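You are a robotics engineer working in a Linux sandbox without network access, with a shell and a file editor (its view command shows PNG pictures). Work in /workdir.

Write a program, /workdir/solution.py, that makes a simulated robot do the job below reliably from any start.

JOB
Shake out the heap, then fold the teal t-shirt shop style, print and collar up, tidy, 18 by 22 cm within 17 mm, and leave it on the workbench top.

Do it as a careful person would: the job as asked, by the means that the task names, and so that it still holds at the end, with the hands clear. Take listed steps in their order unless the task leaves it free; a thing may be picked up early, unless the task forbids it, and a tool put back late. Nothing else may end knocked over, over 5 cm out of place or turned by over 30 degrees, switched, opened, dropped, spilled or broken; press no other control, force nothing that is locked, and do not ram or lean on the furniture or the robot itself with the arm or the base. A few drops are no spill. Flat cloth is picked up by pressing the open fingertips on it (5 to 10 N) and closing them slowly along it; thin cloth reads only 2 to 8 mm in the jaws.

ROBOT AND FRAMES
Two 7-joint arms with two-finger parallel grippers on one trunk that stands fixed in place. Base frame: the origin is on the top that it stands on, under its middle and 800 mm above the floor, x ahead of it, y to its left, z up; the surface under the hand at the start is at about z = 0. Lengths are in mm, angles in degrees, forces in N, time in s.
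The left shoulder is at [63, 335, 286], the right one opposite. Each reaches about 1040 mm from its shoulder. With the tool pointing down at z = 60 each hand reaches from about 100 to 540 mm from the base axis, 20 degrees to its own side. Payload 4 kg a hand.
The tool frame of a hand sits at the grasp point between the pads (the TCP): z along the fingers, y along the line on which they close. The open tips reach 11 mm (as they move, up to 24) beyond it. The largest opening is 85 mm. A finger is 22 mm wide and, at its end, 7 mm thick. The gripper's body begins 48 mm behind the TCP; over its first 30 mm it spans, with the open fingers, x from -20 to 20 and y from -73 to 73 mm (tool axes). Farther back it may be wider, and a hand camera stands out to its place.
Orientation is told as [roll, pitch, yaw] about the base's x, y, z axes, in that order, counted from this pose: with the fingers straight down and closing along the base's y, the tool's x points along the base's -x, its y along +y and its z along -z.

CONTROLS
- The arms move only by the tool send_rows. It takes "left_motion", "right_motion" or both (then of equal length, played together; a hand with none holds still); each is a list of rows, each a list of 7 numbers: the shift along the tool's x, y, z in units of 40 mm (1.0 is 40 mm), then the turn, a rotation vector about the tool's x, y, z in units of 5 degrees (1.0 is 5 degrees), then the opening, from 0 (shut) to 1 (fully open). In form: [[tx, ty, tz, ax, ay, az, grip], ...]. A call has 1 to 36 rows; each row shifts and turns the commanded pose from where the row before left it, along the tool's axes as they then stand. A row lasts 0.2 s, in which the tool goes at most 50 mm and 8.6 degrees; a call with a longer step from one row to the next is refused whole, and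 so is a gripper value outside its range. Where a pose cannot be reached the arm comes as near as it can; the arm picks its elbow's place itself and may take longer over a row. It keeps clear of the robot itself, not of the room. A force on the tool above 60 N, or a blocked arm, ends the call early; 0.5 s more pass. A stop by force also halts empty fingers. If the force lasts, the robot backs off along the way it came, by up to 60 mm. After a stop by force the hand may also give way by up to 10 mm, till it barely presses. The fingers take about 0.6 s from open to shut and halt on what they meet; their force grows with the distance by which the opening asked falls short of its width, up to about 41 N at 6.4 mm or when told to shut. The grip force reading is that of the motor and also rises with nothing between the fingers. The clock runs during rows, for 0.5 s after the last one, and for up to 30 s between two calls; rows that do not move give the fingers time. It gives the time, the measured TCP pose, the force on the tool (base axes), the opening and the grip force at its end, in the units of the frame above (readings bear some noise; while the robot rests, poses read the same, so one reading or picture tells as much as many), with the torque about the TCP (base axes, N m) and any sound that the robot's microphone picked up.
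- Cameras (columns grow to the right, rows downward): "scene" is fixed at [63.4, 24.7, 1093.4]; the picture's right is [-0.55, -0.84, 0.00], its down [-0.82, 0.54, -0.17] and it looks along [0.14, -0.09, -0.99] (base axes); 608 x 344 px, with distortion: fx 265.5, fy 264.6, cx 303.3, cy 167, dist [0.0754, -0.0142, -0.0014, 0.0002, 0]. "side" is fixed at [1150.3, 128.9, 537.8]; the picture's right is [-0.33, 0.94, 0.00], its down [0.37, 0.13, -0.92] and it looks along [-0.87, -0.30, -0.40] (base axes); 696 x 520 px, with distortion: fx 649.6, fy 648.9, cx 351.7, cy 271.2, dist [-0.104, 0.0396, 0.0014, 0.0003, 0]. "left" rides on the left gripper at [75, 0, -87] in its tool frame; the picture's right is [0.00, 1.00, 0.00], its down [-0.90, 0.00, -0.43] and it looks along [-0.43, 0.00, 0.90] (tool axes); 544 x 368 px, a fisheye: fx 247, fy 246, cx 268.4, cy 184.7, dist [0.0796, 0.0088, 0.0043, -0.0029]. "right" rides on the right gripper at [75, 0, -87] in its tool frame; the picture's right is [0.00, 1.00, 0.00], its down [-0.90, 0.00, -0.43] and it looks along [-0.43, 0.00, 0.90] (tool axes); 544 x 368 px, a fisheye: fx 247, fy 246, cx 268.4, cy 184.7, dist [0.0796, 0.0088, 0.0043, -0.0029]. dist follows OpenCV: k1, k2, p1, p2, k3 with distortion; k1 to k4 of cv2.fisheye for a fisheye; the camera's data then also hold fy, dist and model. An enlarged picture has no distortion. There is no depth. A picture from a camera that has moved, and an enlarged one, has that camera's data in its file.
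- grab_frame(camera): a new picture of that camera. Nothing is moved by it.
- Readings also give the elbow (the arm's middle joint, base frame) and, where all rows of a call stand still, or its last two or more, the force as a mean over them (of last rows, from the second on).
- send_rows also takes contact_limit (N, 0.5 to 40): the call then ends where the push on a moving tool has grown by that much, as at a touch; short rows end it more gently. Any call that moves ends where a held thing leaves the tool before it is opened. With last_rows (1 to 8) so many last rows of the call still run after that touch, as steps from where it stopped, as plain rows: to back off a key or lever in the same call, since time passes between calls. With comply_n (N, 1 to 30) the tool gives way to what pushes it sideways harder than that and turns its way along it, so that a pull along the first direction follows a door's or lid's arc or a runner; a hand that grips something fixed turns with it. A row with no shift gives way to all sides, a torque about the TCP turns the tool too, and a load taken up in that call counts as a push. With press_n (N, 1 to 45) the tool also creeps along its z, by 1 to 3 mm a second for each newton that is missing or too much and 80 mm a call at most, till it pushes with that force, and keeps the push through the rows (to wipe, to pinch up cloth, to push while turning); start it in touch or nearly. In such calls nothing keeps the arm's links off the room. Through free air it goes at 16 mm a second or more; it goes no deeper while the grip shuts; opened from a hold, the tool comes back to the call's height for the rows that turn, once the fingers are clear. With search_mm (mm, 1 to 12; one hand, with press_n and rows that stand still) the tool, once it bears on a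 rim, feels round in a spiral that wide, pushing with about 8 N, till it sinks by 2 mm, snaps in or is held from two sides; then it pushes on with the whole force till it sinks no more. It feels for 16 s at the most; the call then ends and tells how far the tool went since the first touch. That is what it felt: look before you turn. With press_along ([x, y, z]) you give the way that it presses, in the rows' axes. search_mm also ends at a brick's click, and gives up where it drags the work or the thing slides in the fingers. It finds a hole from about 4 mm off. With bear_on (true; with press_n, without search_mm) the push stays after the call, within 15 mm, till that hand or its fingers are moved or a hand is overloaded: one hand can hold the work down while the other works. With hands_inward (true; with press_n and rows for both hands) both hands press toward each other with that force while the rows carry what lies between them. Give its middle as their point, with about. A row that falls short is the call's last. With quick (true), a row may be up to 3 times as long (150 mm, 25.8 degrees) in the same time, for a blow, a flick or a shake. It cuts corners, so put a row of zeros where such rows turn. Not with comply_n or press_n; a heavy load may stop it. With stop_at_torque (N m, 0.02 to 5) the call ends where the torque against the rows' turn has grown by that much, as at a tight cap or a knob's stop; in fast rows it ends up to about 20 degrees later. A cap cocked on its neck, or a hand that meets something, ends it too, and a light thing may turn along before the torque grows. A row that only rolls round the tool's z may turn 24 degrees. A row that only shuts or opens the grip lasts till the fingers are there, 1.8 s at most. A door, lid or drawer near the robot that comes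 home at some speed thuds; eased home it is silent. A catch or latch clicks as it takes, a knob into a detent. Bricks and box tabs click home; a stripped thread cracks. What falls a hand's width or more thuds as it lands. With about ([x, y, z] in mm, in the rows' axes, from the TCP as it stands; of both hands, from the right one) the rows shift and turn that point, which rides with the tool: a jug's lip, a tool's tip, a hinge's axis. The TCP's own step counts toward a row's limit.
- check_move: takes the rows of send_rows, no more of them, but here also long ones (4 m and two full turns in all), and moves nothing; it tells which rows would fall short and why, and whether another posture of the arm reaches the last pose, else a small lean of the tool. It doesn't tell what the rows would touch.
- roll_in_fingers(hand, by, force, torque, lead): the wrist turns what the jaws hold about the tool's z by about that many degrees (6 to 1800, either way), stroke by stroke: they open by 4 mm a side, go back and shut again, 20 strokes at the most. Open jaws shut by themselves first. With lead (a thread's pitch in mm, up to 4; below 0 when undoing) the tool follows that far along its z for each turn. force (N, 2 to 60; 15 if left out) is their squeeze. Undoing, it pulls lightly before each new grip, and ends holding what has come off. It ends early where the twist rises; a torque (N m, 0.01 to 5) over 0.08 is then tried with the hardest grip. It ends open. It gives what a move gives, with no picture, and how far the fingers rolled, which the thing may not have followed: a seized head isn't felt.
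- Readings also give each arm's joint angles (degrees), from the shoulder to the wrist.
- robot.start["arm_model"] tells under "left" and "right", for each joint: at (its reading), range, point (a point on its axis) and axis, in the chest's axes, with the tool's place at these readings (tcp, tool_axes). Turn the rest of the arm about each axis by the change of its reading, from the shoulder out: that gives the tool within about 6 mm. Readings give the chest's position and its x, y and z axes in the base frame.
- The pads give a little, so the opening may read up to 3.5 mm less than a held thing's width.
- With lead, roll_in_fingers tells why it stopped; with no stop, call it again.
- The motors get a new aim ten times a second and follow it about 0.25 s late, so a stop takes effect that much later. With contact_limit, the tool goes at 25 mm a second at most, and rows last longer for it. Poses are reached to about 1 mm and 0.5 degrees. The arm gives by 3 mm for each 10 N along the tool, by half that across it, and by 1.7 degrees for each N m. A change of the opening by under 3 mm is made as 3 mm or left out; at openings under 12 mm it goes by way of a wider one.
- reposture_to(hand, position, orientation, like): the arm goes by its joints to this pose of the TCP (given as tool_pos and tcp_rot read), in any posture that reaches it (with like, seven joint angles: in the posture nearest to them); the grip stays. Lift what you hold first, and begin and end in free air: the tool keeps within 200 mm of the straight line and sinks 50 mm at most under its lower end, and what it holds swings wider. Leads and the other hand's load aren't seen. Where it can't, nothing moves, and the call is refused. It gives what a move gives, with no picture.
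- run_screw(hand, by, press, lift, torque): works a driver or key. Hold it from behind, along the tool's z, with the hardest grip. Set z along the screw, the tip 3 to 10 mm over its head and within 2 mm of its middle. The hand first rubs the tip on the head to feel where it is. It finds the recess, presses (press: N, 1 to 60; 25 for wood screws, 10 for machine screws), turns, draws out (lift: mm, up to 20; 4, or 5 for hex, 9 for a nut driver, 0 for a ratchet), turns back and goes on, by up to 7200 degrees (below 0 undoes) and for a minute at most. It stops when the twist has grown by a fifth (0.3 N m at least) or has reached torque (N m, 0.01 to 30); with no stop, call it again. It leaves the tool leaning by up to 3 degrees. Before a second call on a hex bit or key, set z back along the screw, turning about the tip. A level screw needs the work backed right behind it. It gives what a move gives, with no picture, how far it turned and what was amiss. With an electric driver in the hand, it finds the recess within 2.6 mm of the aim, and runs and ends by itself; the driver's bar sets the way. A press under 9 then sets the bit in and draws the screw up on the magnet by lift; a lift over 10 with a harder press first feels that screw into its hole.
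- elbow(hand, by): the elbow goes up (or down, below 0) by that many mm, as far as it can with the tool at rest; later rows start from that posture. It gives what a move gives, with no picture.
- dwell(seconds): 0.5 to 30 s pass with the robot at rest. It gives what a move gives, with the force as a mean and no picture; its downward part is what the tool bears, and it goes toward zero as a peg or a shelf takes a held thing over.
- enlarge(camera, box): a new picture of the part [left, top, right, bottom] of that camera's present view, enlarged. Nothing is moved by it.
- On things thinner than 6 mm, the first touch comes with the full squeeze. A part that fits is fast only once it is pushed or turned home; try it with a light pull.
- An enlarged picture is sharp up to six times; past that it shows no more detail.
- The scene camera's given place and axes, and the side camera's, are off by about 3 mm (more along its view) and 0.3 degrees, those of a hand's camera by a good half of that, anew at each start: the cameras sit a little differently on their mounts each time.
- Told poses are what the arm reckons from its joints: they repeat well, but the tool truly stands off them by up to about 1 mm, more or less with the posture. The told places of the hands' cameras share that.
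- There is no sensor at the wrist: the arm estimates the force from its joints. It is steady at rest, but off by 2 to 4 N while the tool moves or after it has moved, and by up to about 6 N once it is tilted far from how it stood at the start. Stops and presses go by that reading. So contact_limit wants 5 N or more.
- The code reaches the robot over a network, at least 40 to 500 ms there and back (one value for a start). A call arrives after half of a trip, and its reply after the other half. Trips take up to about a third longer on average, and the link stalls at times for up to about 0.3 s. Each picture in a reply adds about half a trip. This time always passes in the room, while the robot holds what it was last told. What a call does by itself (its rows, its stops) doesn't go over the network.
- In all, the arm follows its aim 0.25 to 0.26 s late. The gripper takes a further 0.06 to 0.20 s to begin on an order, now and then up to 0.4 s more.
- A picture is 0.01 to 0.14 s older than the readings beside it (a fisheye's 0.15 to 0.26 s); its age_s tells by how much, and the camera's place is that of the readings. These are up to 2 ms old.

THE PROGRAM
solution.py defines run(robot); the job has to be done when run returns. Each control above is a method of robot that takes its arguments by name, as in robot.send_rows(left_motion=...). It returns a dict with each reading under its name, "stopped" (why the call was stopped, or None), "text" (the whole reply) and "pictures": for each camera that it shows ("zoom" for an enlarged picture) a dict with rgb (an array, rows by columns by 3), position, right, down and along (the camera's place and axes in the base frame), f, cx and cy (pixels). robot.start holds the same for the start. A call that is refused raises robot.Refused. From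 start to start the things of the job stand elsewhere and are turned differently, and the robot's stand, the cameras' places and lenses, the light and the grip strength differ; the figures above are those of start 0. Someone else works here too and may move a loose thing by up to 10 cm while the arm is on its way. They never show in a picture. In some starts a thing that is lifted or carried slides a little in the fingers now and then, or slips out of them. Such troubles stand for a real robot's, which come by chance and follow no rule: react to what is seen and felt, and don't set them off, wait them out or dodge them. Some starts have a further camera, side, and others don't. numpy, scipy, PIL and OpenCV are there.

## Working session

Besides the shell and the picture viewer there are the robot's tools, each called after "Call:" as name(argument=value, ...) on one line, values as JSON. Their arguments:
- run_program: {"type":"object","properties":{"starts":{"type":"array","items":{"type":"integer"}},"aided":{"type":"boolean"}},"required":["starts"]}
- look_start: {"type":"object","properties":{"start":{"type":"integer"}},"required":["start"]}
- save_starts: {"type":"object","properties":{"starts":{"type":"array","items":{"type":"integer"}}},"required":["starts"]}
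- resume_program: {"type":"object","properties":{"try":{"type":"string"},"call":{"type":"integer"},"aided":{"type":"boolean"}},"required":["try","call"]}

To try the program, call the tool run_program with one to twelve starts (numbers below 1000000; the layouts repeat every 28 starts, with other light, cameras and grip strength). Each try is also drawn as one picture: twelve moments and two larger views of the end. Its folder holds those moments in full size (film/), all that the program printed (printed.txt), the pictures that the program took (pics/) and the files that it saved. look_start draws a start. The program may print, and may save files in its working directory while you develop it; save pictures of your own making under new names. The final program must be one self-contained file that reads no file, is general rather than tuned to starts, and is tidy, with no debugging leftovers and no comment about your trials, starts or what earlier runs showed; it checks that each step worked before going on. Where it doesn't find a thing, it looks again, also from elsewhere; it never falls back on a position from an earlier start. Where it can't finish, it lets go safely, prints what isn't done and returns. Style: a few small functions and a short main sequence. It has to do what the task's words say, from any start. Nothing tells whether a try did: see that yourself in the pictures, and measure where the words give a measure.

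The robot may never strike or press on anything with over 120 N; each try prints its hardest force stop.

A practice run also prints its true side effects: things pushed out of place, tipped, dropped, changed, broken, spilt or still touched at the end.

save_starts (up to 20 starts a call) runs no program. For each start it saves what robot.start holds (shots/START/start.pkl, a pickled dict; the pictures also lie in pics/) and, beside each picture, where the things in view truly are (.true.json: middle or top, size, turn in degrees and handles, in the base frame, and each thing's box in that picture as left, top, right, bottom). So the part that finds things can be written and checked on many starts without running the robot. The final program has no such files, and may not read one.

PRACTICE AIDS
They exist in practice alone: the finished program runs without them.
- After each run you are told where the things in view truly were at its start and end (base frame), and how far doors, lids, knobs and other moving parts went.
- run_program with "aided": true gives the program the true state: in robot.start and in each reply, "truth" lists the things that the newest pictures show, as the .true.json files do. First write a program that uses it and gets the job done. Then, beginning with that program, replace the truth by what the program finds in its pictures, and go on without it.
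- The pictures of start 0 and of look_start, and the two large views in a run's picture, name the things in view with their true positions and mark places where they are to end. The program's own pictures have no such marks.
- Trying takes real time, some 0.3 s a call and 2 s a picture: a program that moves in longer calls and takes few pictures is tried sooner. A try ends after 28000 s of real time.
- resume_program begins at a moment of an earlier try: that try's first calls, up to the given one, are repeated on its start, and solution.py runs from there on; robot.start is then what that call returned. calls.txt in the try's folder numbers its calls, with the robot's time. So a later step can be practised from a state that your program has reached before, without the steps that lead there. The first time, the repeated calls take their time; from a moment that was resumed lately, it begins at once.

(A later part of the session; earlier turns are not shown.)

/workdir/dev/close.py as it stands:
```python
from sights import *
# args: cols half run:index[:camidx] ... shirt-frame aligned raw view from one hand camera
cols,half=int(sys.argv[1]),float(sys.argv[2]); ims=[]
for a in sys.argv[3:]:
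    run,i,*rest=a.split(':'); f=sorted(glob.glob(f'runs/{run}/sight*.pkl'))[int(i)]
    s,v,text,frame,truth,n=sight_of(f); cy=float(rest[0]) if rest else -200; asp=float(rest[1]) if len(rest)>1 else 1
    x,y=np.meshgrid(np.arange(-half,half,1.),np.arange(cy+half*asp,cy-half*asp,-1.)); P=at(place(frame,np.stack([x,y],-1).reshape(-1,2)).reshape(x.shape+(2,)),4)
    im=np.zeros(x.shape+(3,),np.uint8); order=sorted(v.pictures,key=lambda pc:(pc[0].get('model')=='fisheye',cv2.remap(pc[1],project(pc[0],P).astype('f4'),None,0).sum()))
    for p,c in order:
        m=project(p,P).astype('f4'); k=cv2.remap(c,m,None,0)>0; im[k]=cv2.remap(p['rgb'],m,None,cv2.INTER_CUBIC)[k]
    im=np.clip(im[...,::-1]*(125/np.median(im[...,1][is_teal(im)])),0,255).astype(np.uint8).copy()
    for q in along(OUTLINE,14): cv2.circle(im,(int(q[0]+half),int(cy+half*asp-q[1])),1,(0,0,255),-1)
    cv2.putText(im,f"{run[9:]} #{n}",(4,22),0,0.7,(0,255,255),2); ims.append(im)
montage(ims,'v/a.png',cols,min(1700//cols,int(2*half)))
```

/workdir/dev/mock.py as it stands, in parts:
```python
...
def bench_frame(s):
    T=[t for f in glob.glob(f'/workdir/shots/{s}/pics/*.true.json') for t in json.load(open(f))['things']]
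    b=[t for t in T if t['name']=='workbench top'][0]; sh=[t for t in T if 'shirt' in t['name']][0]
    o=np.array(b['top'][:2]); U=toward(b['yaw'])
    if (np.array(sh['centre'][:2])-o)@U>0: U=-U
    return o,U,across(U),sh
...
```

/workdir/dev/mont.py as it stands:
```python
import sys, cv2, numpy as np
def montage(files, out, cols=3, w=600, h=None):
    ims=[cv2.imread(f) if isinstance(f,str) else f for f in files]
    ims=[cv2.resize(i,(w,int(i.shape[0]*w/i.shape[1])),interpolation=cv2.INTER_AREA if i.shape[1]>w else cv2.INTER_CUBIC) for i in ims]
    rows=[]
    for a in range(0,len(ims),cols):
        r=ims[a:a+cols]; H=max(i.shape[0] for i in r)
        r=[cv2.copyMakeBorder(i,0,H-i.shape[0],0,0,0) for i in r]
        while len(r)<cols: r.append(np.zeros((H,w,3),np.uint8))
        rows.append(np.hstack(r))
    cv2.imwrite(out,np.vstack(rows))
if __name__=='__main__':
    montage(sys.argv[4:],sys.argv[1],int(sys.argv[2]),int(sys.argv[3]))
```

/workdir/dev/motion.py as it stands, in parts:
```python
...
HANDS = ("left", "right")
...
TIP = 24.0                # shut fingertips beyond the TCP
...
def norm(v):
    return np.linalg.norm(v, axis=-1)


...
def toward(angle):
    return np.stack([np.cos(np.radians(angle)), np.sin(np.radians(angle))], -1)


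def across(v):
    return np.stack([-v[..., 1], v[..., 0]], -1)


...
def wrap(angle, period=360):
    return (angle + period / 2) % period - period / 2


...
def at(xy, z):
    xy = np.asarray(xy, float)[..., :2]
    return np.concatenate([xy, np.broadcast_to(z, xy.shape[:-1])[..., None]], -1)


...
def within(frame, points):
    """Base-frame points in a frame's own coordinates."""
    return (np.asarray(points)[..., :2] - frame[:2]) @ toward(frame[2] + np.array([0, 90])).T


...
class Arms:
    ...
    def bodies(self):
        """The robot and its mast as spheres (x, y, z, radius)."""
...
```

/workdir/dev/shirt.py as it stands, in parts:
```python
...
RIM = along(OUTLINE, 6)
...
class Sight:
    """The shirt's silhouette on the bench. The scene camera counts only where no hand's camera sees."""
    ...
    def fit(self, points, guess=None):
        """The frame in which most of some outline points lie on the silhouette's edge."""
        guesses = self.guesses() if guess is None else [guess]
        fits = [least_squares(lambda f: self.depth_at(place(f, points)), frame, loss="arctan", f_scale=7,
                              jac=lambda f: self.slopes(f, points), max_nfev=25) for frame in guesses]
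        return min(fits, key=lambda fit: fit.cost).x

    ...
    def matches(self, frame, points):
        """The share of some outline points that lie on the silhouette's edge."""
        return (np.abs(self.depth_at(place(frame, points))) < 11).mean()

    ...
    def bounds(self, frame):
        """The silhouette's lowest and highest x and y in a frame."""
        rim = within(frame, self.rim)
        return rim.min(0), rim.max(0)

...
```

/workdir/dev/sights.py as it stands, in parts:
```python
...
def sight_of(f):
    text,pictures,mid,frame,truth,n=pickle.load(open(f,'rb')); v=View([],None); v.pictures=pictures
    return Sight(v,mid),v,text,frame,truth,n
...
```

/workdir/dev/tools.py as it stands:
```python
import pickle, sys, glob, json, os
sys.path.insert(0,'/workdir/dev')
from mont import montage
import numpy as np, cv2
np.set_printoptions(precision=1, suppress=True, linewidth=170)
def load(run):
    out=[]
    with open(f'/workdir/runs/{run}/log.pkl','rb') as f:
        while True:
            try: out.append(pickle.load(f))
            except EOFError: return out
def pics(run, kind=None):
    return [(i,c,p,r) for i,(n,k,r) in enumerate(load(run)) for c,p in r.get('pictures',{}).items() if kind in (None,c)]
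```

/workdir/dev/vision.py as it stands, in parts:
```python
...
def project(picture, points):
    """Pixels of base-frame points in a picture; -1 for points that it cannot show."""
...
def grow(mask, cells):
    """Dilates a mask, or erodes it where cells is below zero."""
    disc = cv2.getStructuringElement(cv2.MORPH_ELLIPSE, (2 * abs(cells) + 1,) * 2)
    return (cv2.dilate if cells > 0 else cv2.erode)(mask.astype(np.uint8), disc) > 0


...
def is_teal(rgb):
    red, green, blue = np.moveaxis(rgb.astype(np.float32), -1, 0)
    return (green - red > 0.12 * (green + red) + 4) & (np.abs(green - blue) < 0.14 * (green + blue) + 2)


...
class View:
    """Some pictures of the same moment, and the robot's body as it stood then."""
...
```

View /workdir/v/a.png

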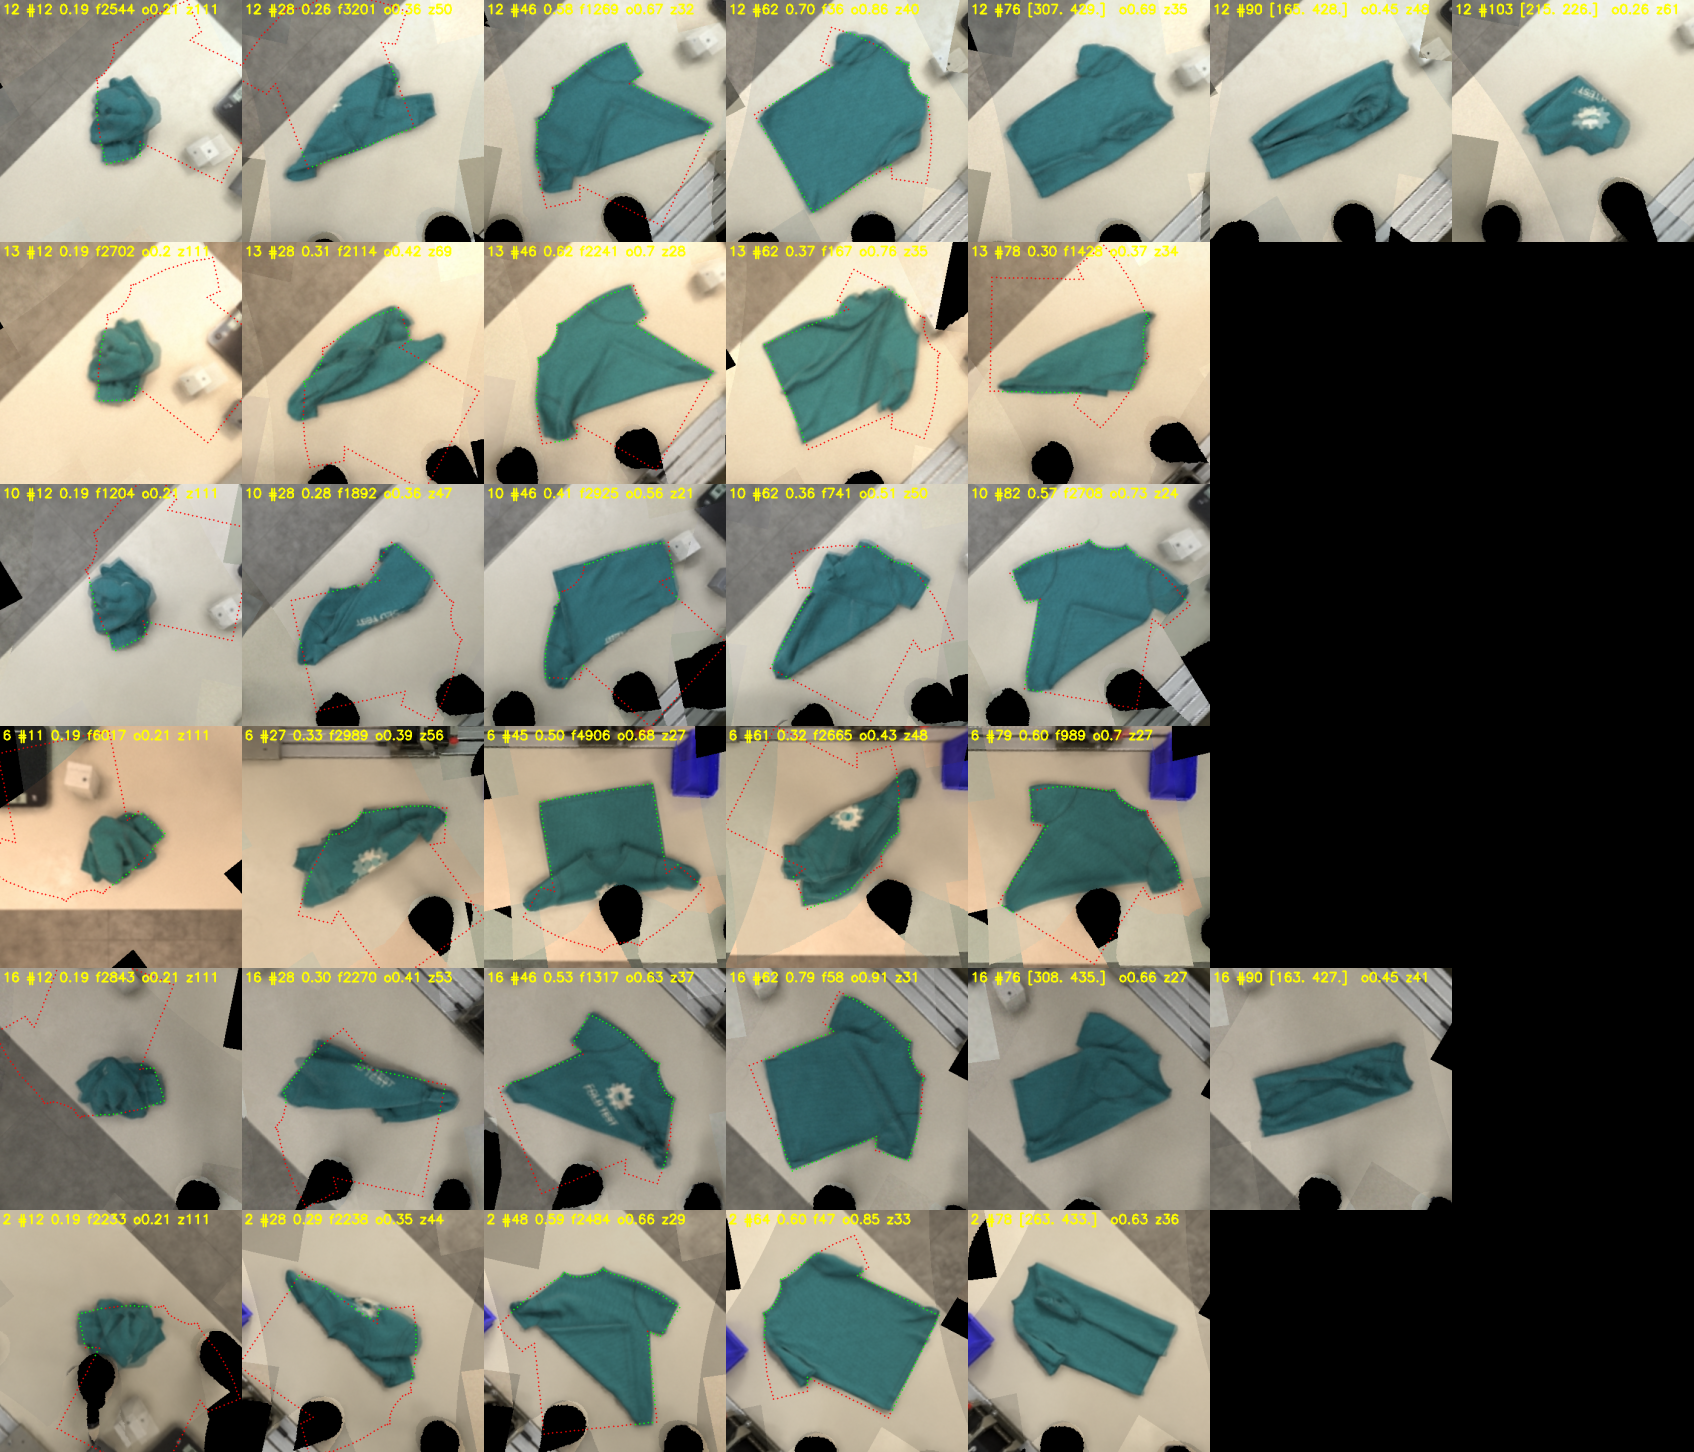

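```bash
cd /workdir; ls runs/008_start12/film runs/008_start12/pics | head -60; sed -n '/NOTE #90.*fold cost/,$p' runs/008_start12/log.txt | cut -c1-250 | head -50
```

```text
runs/008_start12/film:
00_0s.png
01_27s.png
02_48s.png
03_74s.png
04_92s.png
05_112s.png
06_156s.png
07_187s.png
08_211s.png
09_255s.png
10_313s.png
11_337s.png

runs/008_start12/pics:
000_left.json
000_left.png
000_right.json
000_right.png
000_scene.json
000_scene.png
000_side.json
000_side.png
005_scene.json
005_scene.png
006_left.json
006_left.png
007_right.json
007_right.png
012_scene.json
012_scene.png
013_left.json
013_left.png
014_right.json
014_right.png
034_scene.json
034_scene.png
035_left.json
035_left.png
036_right.json
036_right.png
058_scene.json
058_scene.png
059_left.json
059_left.png
060_right.json
060_right.png
079_scene.json
079_scene.png
080_left.json
080_left.png
081_right.json
081_right.png
096_scene.json
096_scene.png
097_left.json
097_left.png
098_right.json
098_right.png
113_scene.json
NOTE #90 t=292.9 fold cost 1 from [[5.0, -16.0]] to [[5.0, -416.0]]
#91 reposture_to t=297.1 real=1455 hand=left position=[372, 216, 354] like=[20, 7, 0, 91, 0, 87, 0]
     l p=[371.5, 216.9, 353.7] r=[0, -5, 160] F=[0.4, 0.9, -0.5] w=84.8 g=0.1 q=[24, 6, 5, 91, 0, 87, 1]
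#92 reposture_to t=301.4 real=1460 hand=right position=[419, -435, 174] like=[-16, 18, 0, 112, 0, 50, 43]
     r p=[418.2, -435.3, 173.8] r=[0, 0, -153] F=[-0.4, 0.0, 1.6] w=85.1 g=0.1 q=[-18, 18, -2, 112, 1, 50, 42]
#93 send_rows t=303.3 real=1464 right_motion=6
     r p=[418.2, -434.9, 41.7] r=[0, 0, -154] F=[-0.6, 0.3, 0.4] w=44.2 g=0.0 q=[-16, 34, 0, 120, 0, 26, 42]
#94 send_rows t=305.1 real=1476 right_motion=7 contact_limit=6 STOP=stopped in row 6 (right hand): the force on the tool changed by as much as was asked; the commanded 
     r p=[419.9, -435.8, 26.3] r=[0, 0, -154] F=[-0.8, 0.4, 3.3] w=44.5 g=0.6 q=[-17, 36, -1, 120, 0, 23, 43]
#95 send_rows t=312.6 real=1526 right_motion=6
     r p=[418.8, -435.6, 28.4] r=[0, 0, -154] F=[-0.9, 1.0, 4.4] w=1.6 g=39.0 q=[-17, 36, -1, 120, 0, 24, 43]
#96 send_rows t=317.5 real=1563 right_motion=21
     r p=[240.5, -78.5, 40.7] r=[0, 0, -154] F=[0.0, -0.3, 1.6] w=1.6 g=38.8 q=[46, 31, -11, 131, 16, 19, -44]
#97 send_rows t=320.2 real=1581 right_motion=10
     r p=[219.4, -37.5, 191.2] r=[0, 0, -154] F=[-0.4, 0.0, -1.1] w=36.5 g=0.0 q=[47, 13, -18, 116, 5, 51, -41]
#98 reposture_to t=329.7 real=1592 hand=right position=[394, -360, 453] like=[-14, 10, 0, 70, 0, 109, 134]
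     r p=[394.3, -359.3, 453.2] r=[0, 13, -60] F=[-0.4, 1.5, 0.3] w=36.5 g=0.1 q=[-20, 10, -8, 70, -9, 109, 130]
#99 reposture_to t=333.9 real=1599 hand=left position=[385, -21, 451] like=[30, 13, 0, 73, 0, 84, 70]
     l p=[385.1, -20.9, 451.0] r=[0, 29, 80] F=[-0.1, -0.7, 0.1] w=84.8 g=0.1 q=[16, 14, -19, 72, -22, 83, 66]
#100 send_rows t=335.2 real=1601 left_motion=1 right_motion=1
     l p=[385.4, -20.8, 450.6] r=[0, 29, 80] F=[-1.3, 0.3, -0.5] w=84.8 g=0.1 q=[16, 14, -19, 72, -23, 83, 67]
     r p=[393.7, -360.4, 453.8] r=[0, 13, -60] F=[-0.3, 1.0, 0.7] w=85.1 g=0.1 q=[-21, 10, -8, 70, -9, 108, 130]
#101 grab_frame t=None real=1602 camera=scene
#102 grab_frame t=None real=1604 camera=left
#103 grab_frame t=None real=1605 camera=right
NOTE #103 t=335.2 rect [215. 226.] fill 0.72 print 1984
TRUTH open=0.26 top=61.0 size=[237. 166.] {'centre': [290.0, -206.0, 19.0], 'own_corners': [[261.0, -96.0, 10.0], [296.0, -103.0, 22.0], [276.0, -138.0, 13.0], [284.0, -305.0, 30.0]], 'neck': [217.0, -196.0, 14.0]}
#104 grab_frame t=None real=1608 camera=side
```

View /workdir/runs/008_start12/film.png

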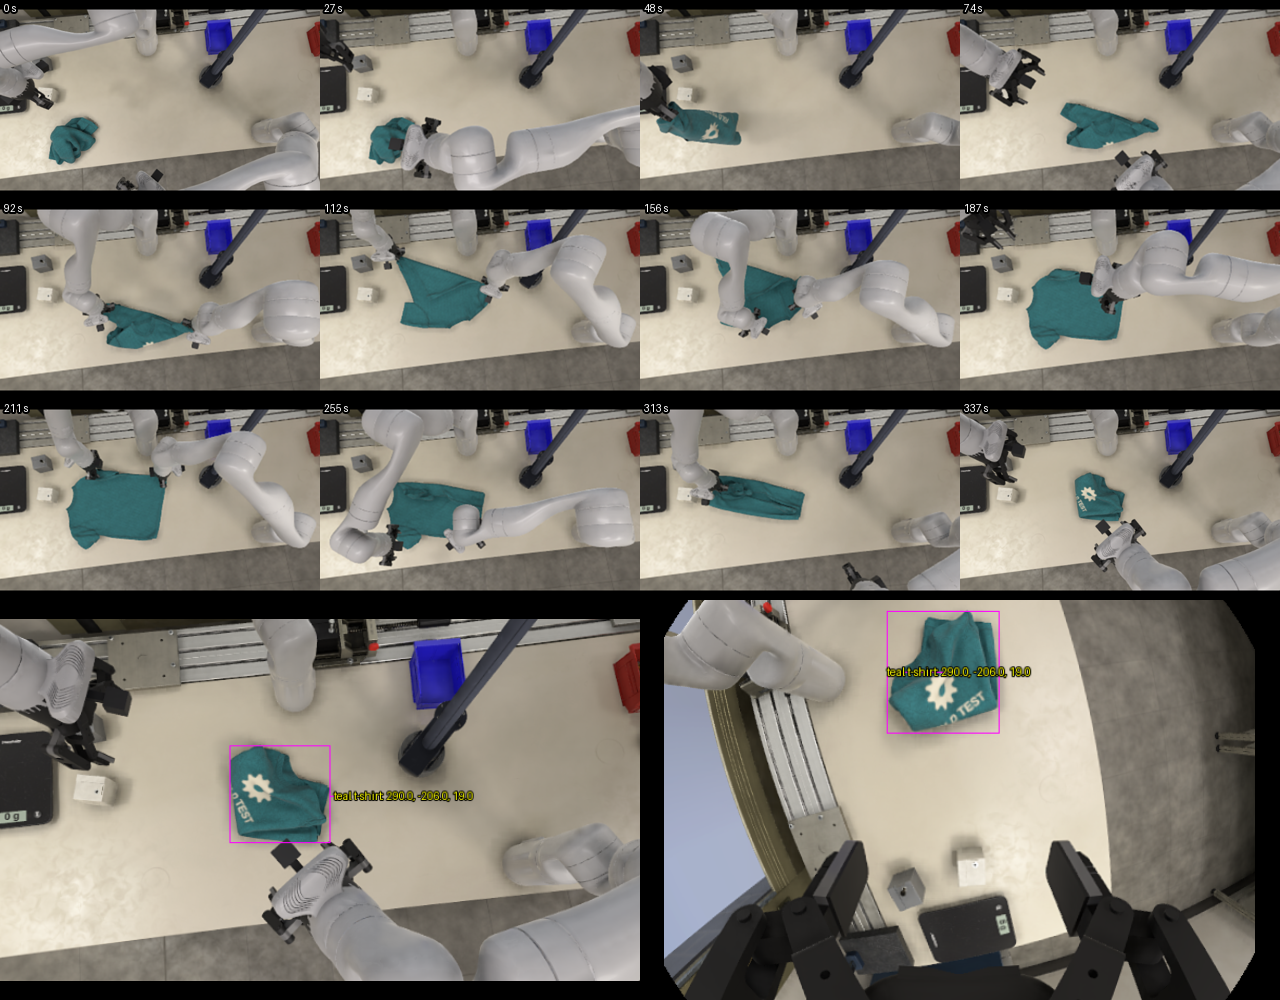

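```bash
cd /workdir; rm -f v/a.png; python3 dev/close.py 4 210 008_start12:3:-200:1.2 008_start12:4:-200:1.2 008_start12:5:-200:1.2 008_start12:6:-100:1.2 008_start16:3:-200:1.2 008_start16:4:-200:1.2 008_start16:5:-200:1.2 008_start2:4:-200:1.2; grep 'NOTE.*rect' runs/008_start{12,16,2}/log.txt; grep -A1 'NOTE #90.*rect' runs/008_start12/log.txt
```

```text
runs/008_start12/log.txt:NOTE #76 t=236.8 rect [307. 429.] low [-223. -421.] high [84.  8.] fill 0.76
runs/008_start12/log.txt:NOTE #90 t=292.9 rect [165. 428.] low [ -83. -415.] high [83. 13.] fill 0.91
runs/008_start12/log.txt:NOTE #103 t=335.2 rect [215. 226.] fill 0.72 print 1984
runs/008_start16/log.txt:NOTE #76 t=253.8 rect [308. 435.] low [-237. -424.] high [71. 11.] fill 0.71
runs/008_start16/log.txt:NOTE #90 t=304.3 rect [163. 427.] low [ -81. -414.] high [81. 13.] fill 0.89
runs/008_start2/log.txt:NOTE #78 t=249.1 rect [263. 433.] low [-198. -422.] high [65. 11.] fill 0.79
NOTE #90 t=292.9 rect [165. 428.] low [ -83. -415.] high [83. 13.] fill 0.91
TRUTH open=0.45 top=48.0 size=[413. 132.] {'centre': [343.0, -277.0, 9.0], 'own_corners': [[246.0, -83.0, 20.0], [287.0, -87.0, 25.0], [366.0, -370.0, 39.0], [326.0, -346.0, 24.0]], 'neck': [441.0, -445.0, 2.0]}
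```

View /workdir/v/a.png

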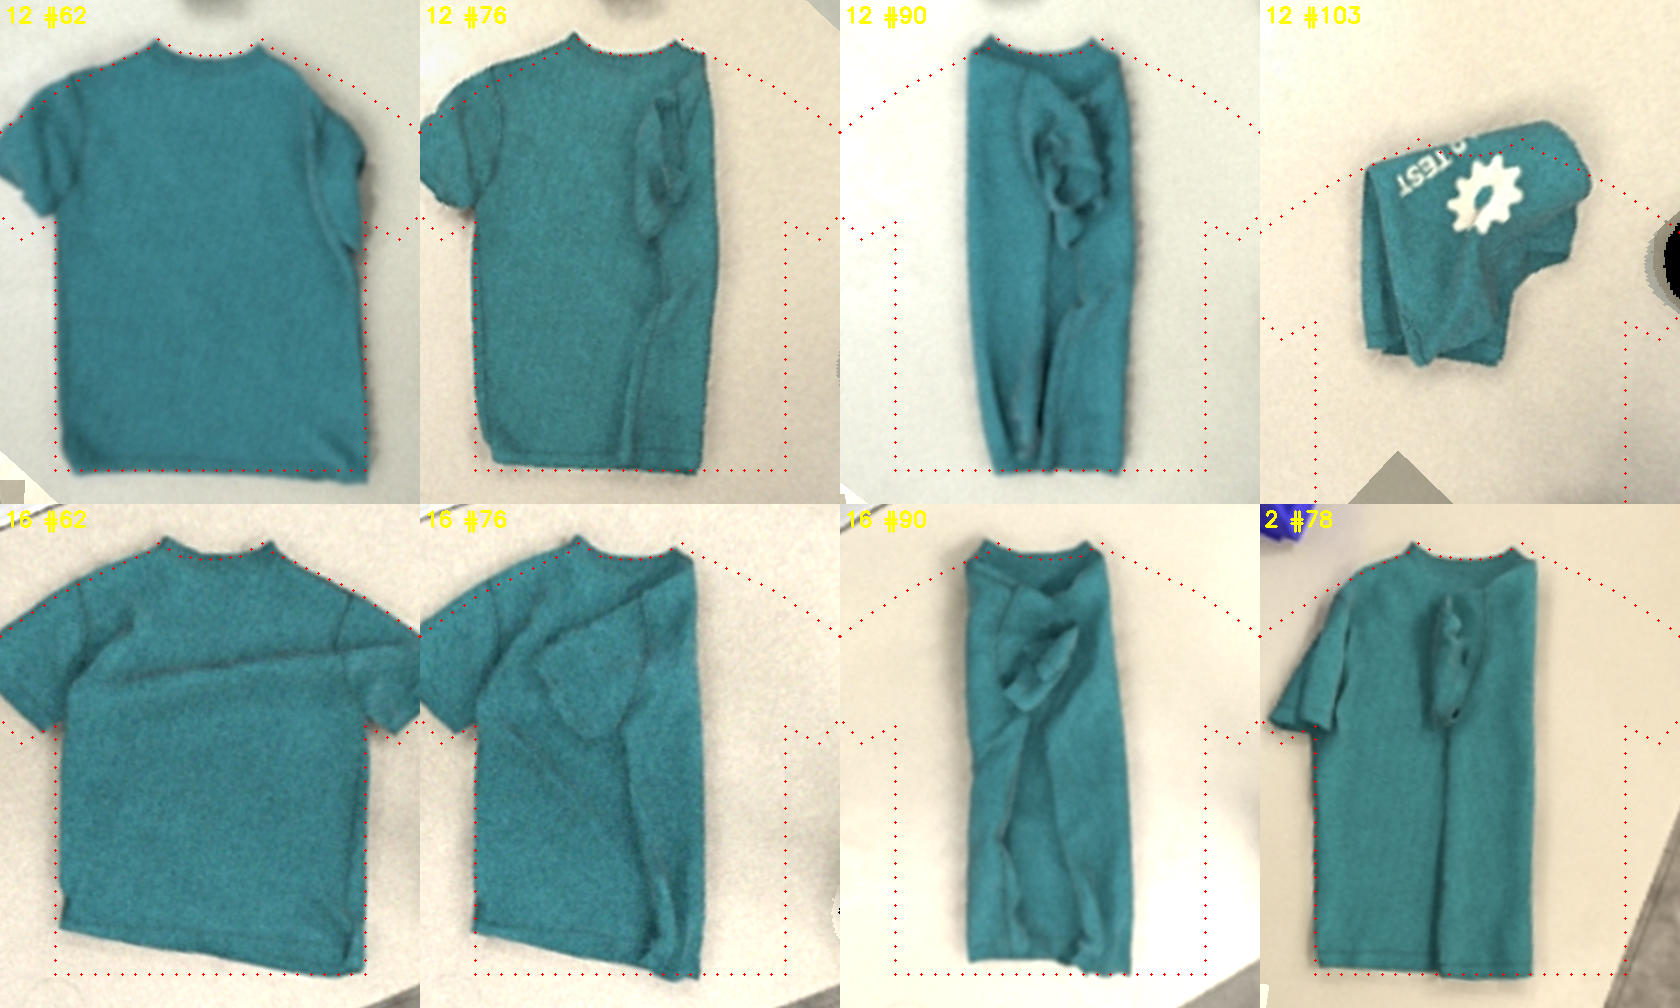

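```bash
cd /workdir; cat > dev/t12.py <<'EOF'
from sights import *
for run,idx in (('008_start12',[3,4,5]),('008_start16',[3,4,5]),('008_start2',[3,4])):
    fs=sorted(glob.glob(f'runs/{run}/sight*.pkl')); f0=None
    for i in idx:
        s,v,text,frame,truth,n=sight_of(fs[i]); f0=frame if f0 is None else f0
        print(run,n,'frame in first',within(f0,frame[None])[0],round(wrap(frame[2]-f0[2]),1),'own',within(f0,np.array(truth['own_corners'])).round().tolist(),'neck',within(f0,np.array([truth['neck']])).round().tolist(), 'bounds',*s.bounds(f0))
    L=load(run)
    n0=sight_of(fs[idx[0]])[5]; n1=sight_of(fs[idx[-1]])[5]
    for k in range(n0,n1):
        name,kw,r=L[k]
        if name=='send_rows' and len(next(iter(kw.values())))>1:
            print('   ',k,[(h[0],within(f0,np.array([r[h+'_tool_pos']]))[0].round().tolist(),round(r[h+'_tool_pos'][2]),round(wrap(r[h+'_tcp_rot'][2]-f0[2])),r[h+'_gripper_width']) for h in HANDS if h+'_motion' in kw])
EOF
python3 dev/t12.py
```

```text
008_start12 62 frame in first [0. 0.] 0.0 own [[150.0, -424.0], [-137.0, -407.0], [-202.0, -95.0], [130.0, -145.0]] neck [[-4.0, -3.0]] bounds [-218.4 -422.4] [157.9   9.3]
008_start12 76 frame in first [ 3.9 -0.8] 1.2 own [[7.0, -416.0], [-129.0, -410.0], [-200.0, -103.0], [38.0, -150.0]] neck [[-3.0, -5.0]] bounds [-216.5 -420.5] [92.1  6.1]
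008_start12 90 frame in first [ 38.7 -16.3] -4.7 own [[7.0, -424.0], [-26.0, -399.0], [53.0, -116.0], [75.0, -157.0]] neck [[28.0, -13.0]] bounds [ -61.4 -433.5] [110.7   1.5]
    65 [('l', [143.0, -397.0], 41, 105, 44.2), ('r', [138.0, -102.0], 42, -90, 44.2)]
    66 [('l', [143.0, -396.0], 24, 105, 44.2)]
    67 [('r', [137.0, -102.0], 25, -90, 44.5)]
    68 [('l', [143.0, -397.0], 27, 105, 2.9), ('r', [136.0, -101.0], 27, -90, 3.8)]
    69 [('l', [46.0, -396.0], 35, 105, 2.9), ('r', [52.0, -105.0], 35, -90, 3.8)]
    70 [('l', [2.0, -397.0], 185, 109, 35.8), ('r', [8.0, -106.0], 185, -90, 35.8)]
    79 [('l', [-118.0, -390.0], 42, -44, 44.2), ('r', [-201.0, -115.0], 41, -89, 44.5)]
    80 [('l', [-118.0, -390.0], 24, -44, 44.2)]
    81 [('r', [-201.0, -114.0], 25, -89, 44.5)]
    82 [('l', [-117.0, -389.0], 26, -44, 3.8), ('r', [-201.0, -114.0], 27, -89, 3.2)]
    83 [('l', [-60.0, -389.0], 35, -44, 3.8), ('r', [12.0, -111.0], 34, -89, 3.2)]
    84 [('l', [-15.0, -388.0], 186, -44, 36.5), ('r', [57.0, -111.0], 184, -88, 36.5)]
008_start16 62 frame in first [0. 0.] 0.0 own [[130.0, -409.0], [-139.0, -379.0], [-219.0, -108.0], [243.0, -111.0]] neck [[5.0, 0.0]] bounds [-229.1 -419.2] [242.5  11.3]
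008_start16 76 frame in first [7.1 1.5] 2.2 own [[39.0, -406.0], [-126.0, -386.0], [-216.0, -115.0], [-79.0, -107.0]] neck [[0.0, 1.0]] bounds [-225.3 -420.2] [91.  10.6]
008_start16 90 frame in first [53.9 -4.3] -8.1 own [[27.0, -405.0], [-36.0, -387.0], [42.0, -109.0], [-26.0, -97.0]] neck [[40.0, 4.0]] bounds [ -79.6 -421.7] [106.3  17.7]
    65 [('l', [136.0, -414.0], 38, 90, 43.9), ('r', [228.0, -117.0], 42, -90, 44.8)]
    66 [('l', [135.0, -414.0], 25, 90, 44.5)]
    67 [('r', [227.0, -118.0], 24, -90, 44.8)]
    68 [('l', [135.0, -415.0], 28, 90, 2.3), ('r', [226.0, -117.0], 26, -90, 2.9)]
    69 [('l', [52.0, -401.0], 35, 90, 2.3), ('r', [-37.0, -118.0], 34, -90, 2.9)]
    70 [('l', [7.0, -401.0], 185, 90, 36.4), ('r', [-78.0, -115.0], 182, -90, 36.0)]
    79 [('l', [-118.0, -379.0], 41, 92, 44.8), ('r', [-205.0, -105.0], 38, 62, 44.5)]
    80 [('l', [-119.0, -378.0], 24, 92, 44.8)]
    81 [('r', [-206.0, -105.0], 26, 62, 44.5)]
    82 [('l', [-119.0, -378.0], 27, 92, 3.2), ('r', [-205.0, -105.0], 28, 62, 2.9)]
    83 [('l', [-65.0, -377.0], 35, 92, 3.2), ('r', [5.0, -107.0], 38, 62, 2.9)]
    84 [('l', [-20.0, -375.0], 186, 92, 36.0), ('r', [52.0, -105.0], 186, 62, 36.0)]
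008_start2 64 frame in first [0. 0.] 0.0 own [[162.0, -418.0], [-135.0, -415.0], [-136.0, -162.0], [135.0, -98.0]] neck [[-4.0, 1.0]] bounds [-184.  -417.9] [173.8  10.4]
008_start2 78 frame in first [13.5 -1.4] 2.5 own [[3.0, -425.0], [-118.0, -420.0], [-128.0, -169.0], [12.0, -86.0]] neck [[4.0, -2.0]] bounds [-177.1 -423. ] [91.2  6.7]
    67 [('l', [155.0, -118.0], 43, -90, 44.4), ('r', [149.0, -403.0], 42, -90, 44.4)]
    68 [('l', [156.0, -119.0], 25, -90, 44.8)]
    69 [('r', [149.0, -403.0], 24, -90, 44.8)]
    70 [('l', [156.0, -119.0], 28, -90, 4.8), ('r', [149.0, -402.0], 27, -90, 3.6)]
    71 [('l', [34.0, -118.0], 35, -90, 4.3), ('r', [40.0, -403.0], 35, -90, 3.6)]
    72 [('l', [-12.0, -117.0], 185, -90, 36.4), ('r', [-5.0, -404.0], 184, -90, 36.4)]
```

```bash
cd /workdir; grep -h variant runs/006_start*/printed.txt; ls -d runs/006*; cat > dev/last.py <<'EOF'
from sights import *
# draws the last look of runs that ended without a note
ims=[]
for run in sys.argv[2:]:
    L=load(run); k=max(i for i,(n,kw,r) in enumerate(L) if n=='grab_frame' and kw['camera']=='scene')
    class R: start=L[0][2]
    a=Arms(R)
    for n,kw,r in L[1:k]: a.reading.update(r)
    P=[r['pictures'][kw['camera']] for n,kw,r in L[k:k+3] if n=='grab_frame']; v=View(P,a.bodies())
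    t=[t for n,kw,r in L[k:k+3] for t in r.get('truth',[]) if 'shirt' in t['name']][-1]
    s=Sight(v,np.array(t['centre'][:2])); f=s.fit(RIM)
    pickle.dump((f'area 0 share {s.matches(f,RIM):.2f} a b c 0',v.pictures,s.middle,f,t,k),open(f'runs/{run}/sight99.pkl','wb'))
EOF
python3 dev/last.py 4 008_start{3,5,4,0,10,9}; rm -f v/a.png; python3 dev/close.py 4 280 008_start3:4:-200:0.9 008_start3:-1:-200:0.9 008_start5:-1:-200:0.9 008_start4:-1:-200:0.9 008_start16:3:-200:0.9 008_start0:-1:-200:0.9 008_start10:-1:-200:0.9 008_start9:3:-200:0.9
```

```text
variant 0 hem
variant 30 shoulders
variant 30 shoulders
variant 0 hem
variant 30 hem
variant 0 shoulders
variant 0 hem
variant 30 hem
variant 0 shoulders
variant 0 hem
variant 30 hem
runs/006_start0
runs/006_start10
runs/006_start15
runs/006_start16
runs/006_start18
runs/006_start19
runs/006_start2
runs/006_start26
runs/006_start3
runs/006_start4
runs/006_start6
```

View /workdir/v/a.png

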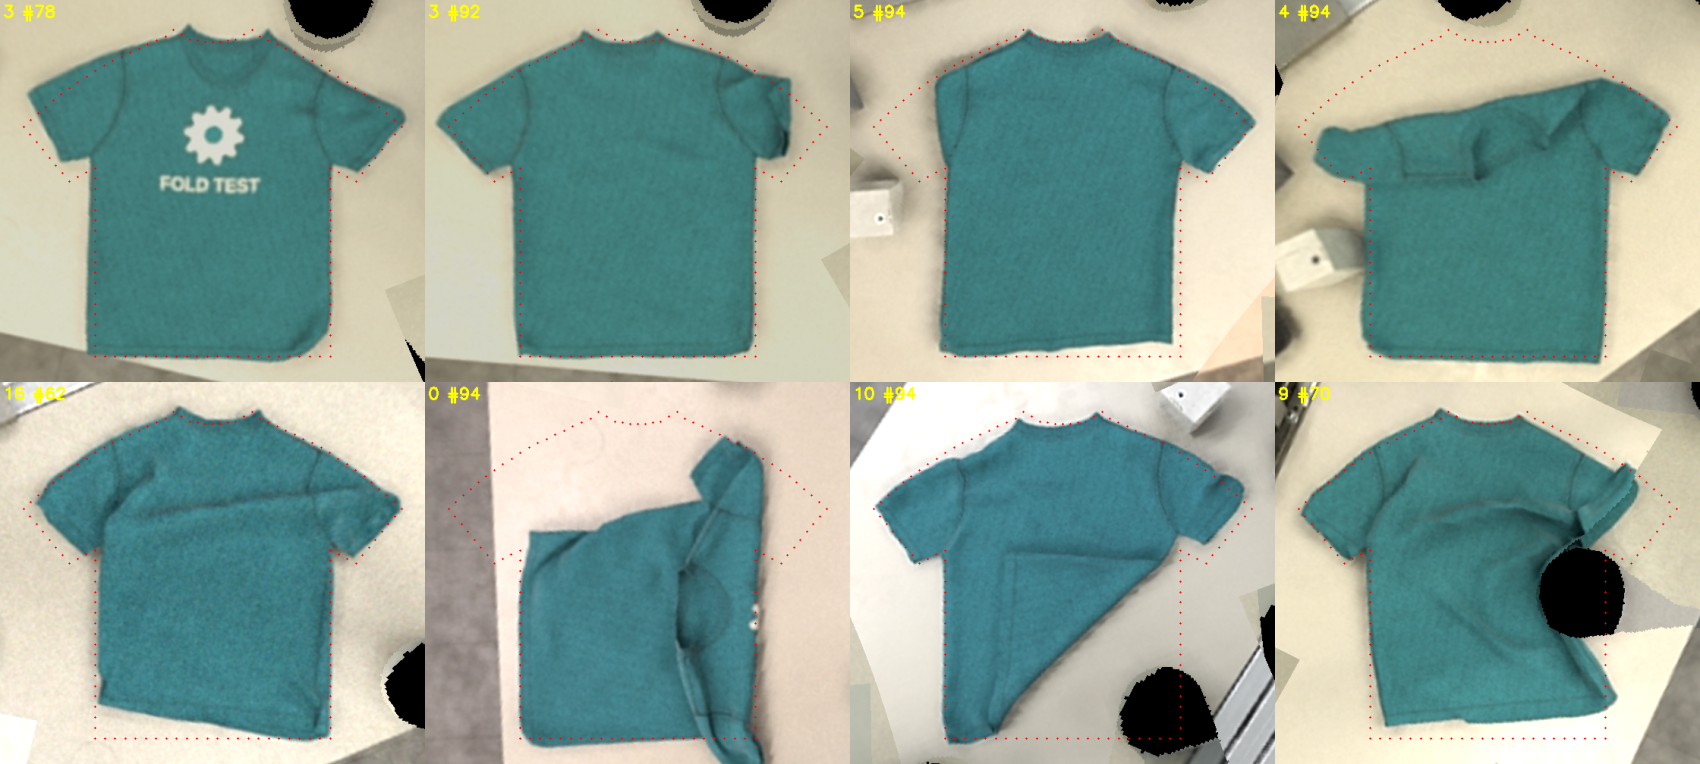

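```bash
cd /workdir; cat > dev/t13.py <<'EOF'
from sights import *
def bench_frame(s):
    T=[t for f in glob.glob(f'/workdir/shots/{s}/pics/*.true.json') for t in json.load(open(f))['things']]
    b=[t for t in T if t['name']=='workbench top'][0]; sh=[t for t in T if 'shirt' in t['name']][0]
    o=np.array(b['top'][:2]); U=toward(b['yaw'])
    if (np.array(sh['centre'][:2])-o)@U>0: U=-U
    return o,U,across(U)
run=sys.argv[1]; o,U,V=bench_frame(int(run.split('start')[1]))
u,v=np.meshgrid(np.arange(-900,800,1.),np.arange(450,-420,-1.)); P=at(o+u[...,None]*U+v[...,None]*V,0)
acc=np.zeros(u.shape+(3,)); w=np.zeros(u.shape+(1,))
for f in sorted(glob.glob(f'runs/{run}/sight*.pkl')):
    s,vw,*_=sight_of(f)
    for p,c in vw.pictures:
        m=project(p,P).astype('f4'); rgb=cv2.remap(p['rgb'],m,None,1); k=(cv2.remap(c,m,None,0)>0)&~grow(is_teal(rgb),4)
        d=norm(P[...,:2]-p['position'][:2]); k=(k/(1+(d/150)**6)*(1 if p.get('model')=='fisheye' else .02))[...,None]; acc+=k*rgb; w+=k
im=(acc/(w+1e-12)).astype(np.uint8)[...,::-1].copy()
for x in range(-900,800,100): cv2.line(im,(x+900,0),(x+900,870),(0,255,0) if x==0 else (90,90,90),1); cv2.putText(im,str(x),(x+902,865),0,0.5,(0,255,255),1)
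for y in range(-400,450,100): cv2.line(im,(0,450-y),(1700,450-y),(0,255,0) if y==0 else (90,90,90),1); cv2.putText(im,str(y),(2,448-y),0,0.5,(0,255,255),1)
cv2.imwrite('v/a.png',im)
EOF
rm -f v/a.png; python3 dev/t13.py 008_start6
```

```text
(no output)
```

View /workdir/v/a.png

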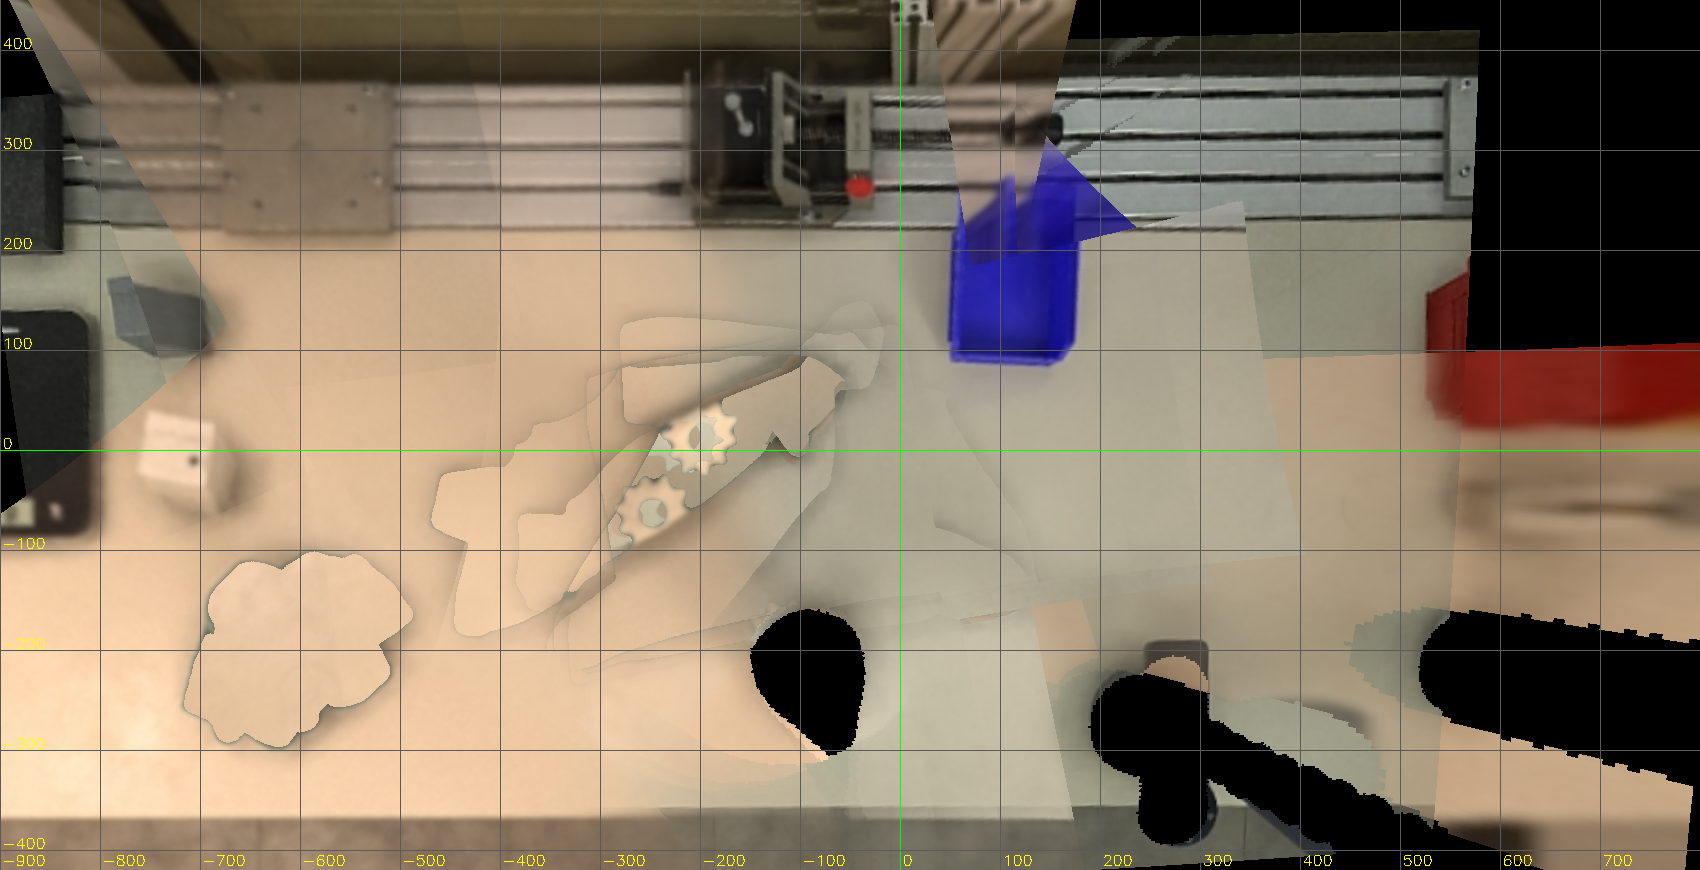

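```bash
cd /workdir
python3 - <<'EOF'
import sys; sys.path.insert(0,'dev')
from tools import *
L=load('008_start10'); last=None
for i,(n,k,r) in enumerate(L):
    for t in r.get('truth',[]):
        if t['name']=='short bolt':
            c=t.get('centre') or t.get('middle')
            if c!=last: print(i,n,c); last=c
for i,(n,k,r) in enumerate(L[28:82],28):
    if 'right_tool_pos' in r and (k.get('hand')=='right' or 'right_motion' in k): print(i,n,np.round(r['right_tool_pos']),np.round(r['right_tcp_rot']),r['right_force'],r['right_gripper_width'])
EOF
```

```text
0 start [355.0, -553.0, 70.0]
74 send_rows [346.0, -564.0, 70.0]
30 reposture_to [ 394. -236.  175.] [   0.    0. -159.] [-2.1, 0.0, 2.5] 85.2
31 send_rows [ 392. -236.   41.] [   0.   -0. -158.] [-0.8, -0.2, 1.3] 44.4
33 send_rows [ 393. -236.   27.] [   0.    0. -158.] [-0.6, 1.2, 4.0] 44.4
34 send_rows [ 393. -235.   27.] [   0.    0. -158.] [-0.9, 0.6, 2.1] 2.7
35 send_rows [ 613. -181.  362.] [   0.   -0. -154.] [-1.8, -0.8, 0.4] 2.7
36 send_rows [ 630. -202.  363.] [  -0.    1. -154.] [-2.4, 1.7, 0.3] 2.7
37 send_rows [ 624. -198.  364.] [   0.    0. -154.] [-1.0, -0.6, -0.1] 2.7
38 send_rows [ 624. -197.  364.] [   0.    0. -154.] [-0.4, 1.3, 0.5] 2.7
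39 send_rows [ 362. -413.   35.] [   0.    0. -154.] [-0.5, 1.0, 2.1] 2.7
40 send_rows [ 328. -443.  185.] [   0.    0. -154.] [-1.0, 0.0, 0.1] 36.0
42 reposture_to [ 372. -342.  453.] [  0.  21. -80.] [-0.1, -0.6, 1.6] 36.0
43 send_rows [ 372. -342.  451.] [ -0.  22. -80.] [-0.9, 0.3, 2.3] 85.2
48 reposture_to [ 347. -496.  354.] [ -0.  -5. 150.] [-0.7, 0.7, 2.5] 85.2
58 reposture_to [ 381. -334.  451.] [ -0.  29. -80.] [-1.1, -0.2, 1.1] 85.2
59 send_rows [ 381. -333.  451.] [  0.  29. -80.] [-1.2, 0.5, 0.8] 85.2
64 reposture_to [ 398. -306.  174.] [   0.    0. -169.] [-0.6, -0.5, 2.2] 85.2
65 send_rows [ 397. -306.   42.] [   0.   -0. -169.] [-1.9, 0.0, 2.3] 44.1
67 send_rows [ 398. -306.   24.] [   0.   -0. -169.] [-1.4, -0.3, 2.9] 44.1
68 send_rows [ 398. -305.   26.] [  -0.   -0. -169.] [-1.1, 0.6, 3.7] 3.3
69 send_rows [ 619. -278.  363.] [  -0.    0. -171.] [-1.5, 0.1, -0.1] 3.3
70 send_rows [ 642. -315.  364.] [  -0.   -0. -171.] [-2.3, 1.3, 0.7] 3.3
71 send_rows [ 638. -309.  364.] [   0.    0. -170.] [0.0, 0.7, 0.0] 3.3
72 send_rows [ 638. -309.  364.] [   0.   -0. -170.] [-2.3, 2.8, 0.4] 3.3
73 send_rows [ 344. -478.   33.] [   0.    0. -171.] [-1.3, 2.2, 1.6] 3.3
74 send_rows [ 312. -498.   33.] [   0.    0. -171.] [0.4, -0.1, 1.1] 36.3
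76 send_rows [ 312. -498.  224.] [   0.    0. -171.] [-1.1, 0.7, -0.3] 44.4
78 reposture_to [ 387. -187.  453.] [  0.  13. -60.] [-1.2, -1.5, 0.7] 44.4
79 send_rows [ 387. -187.  453.] [ -0.  13. -60.] [-0.6, -0.4, 1.4] 85.2
```

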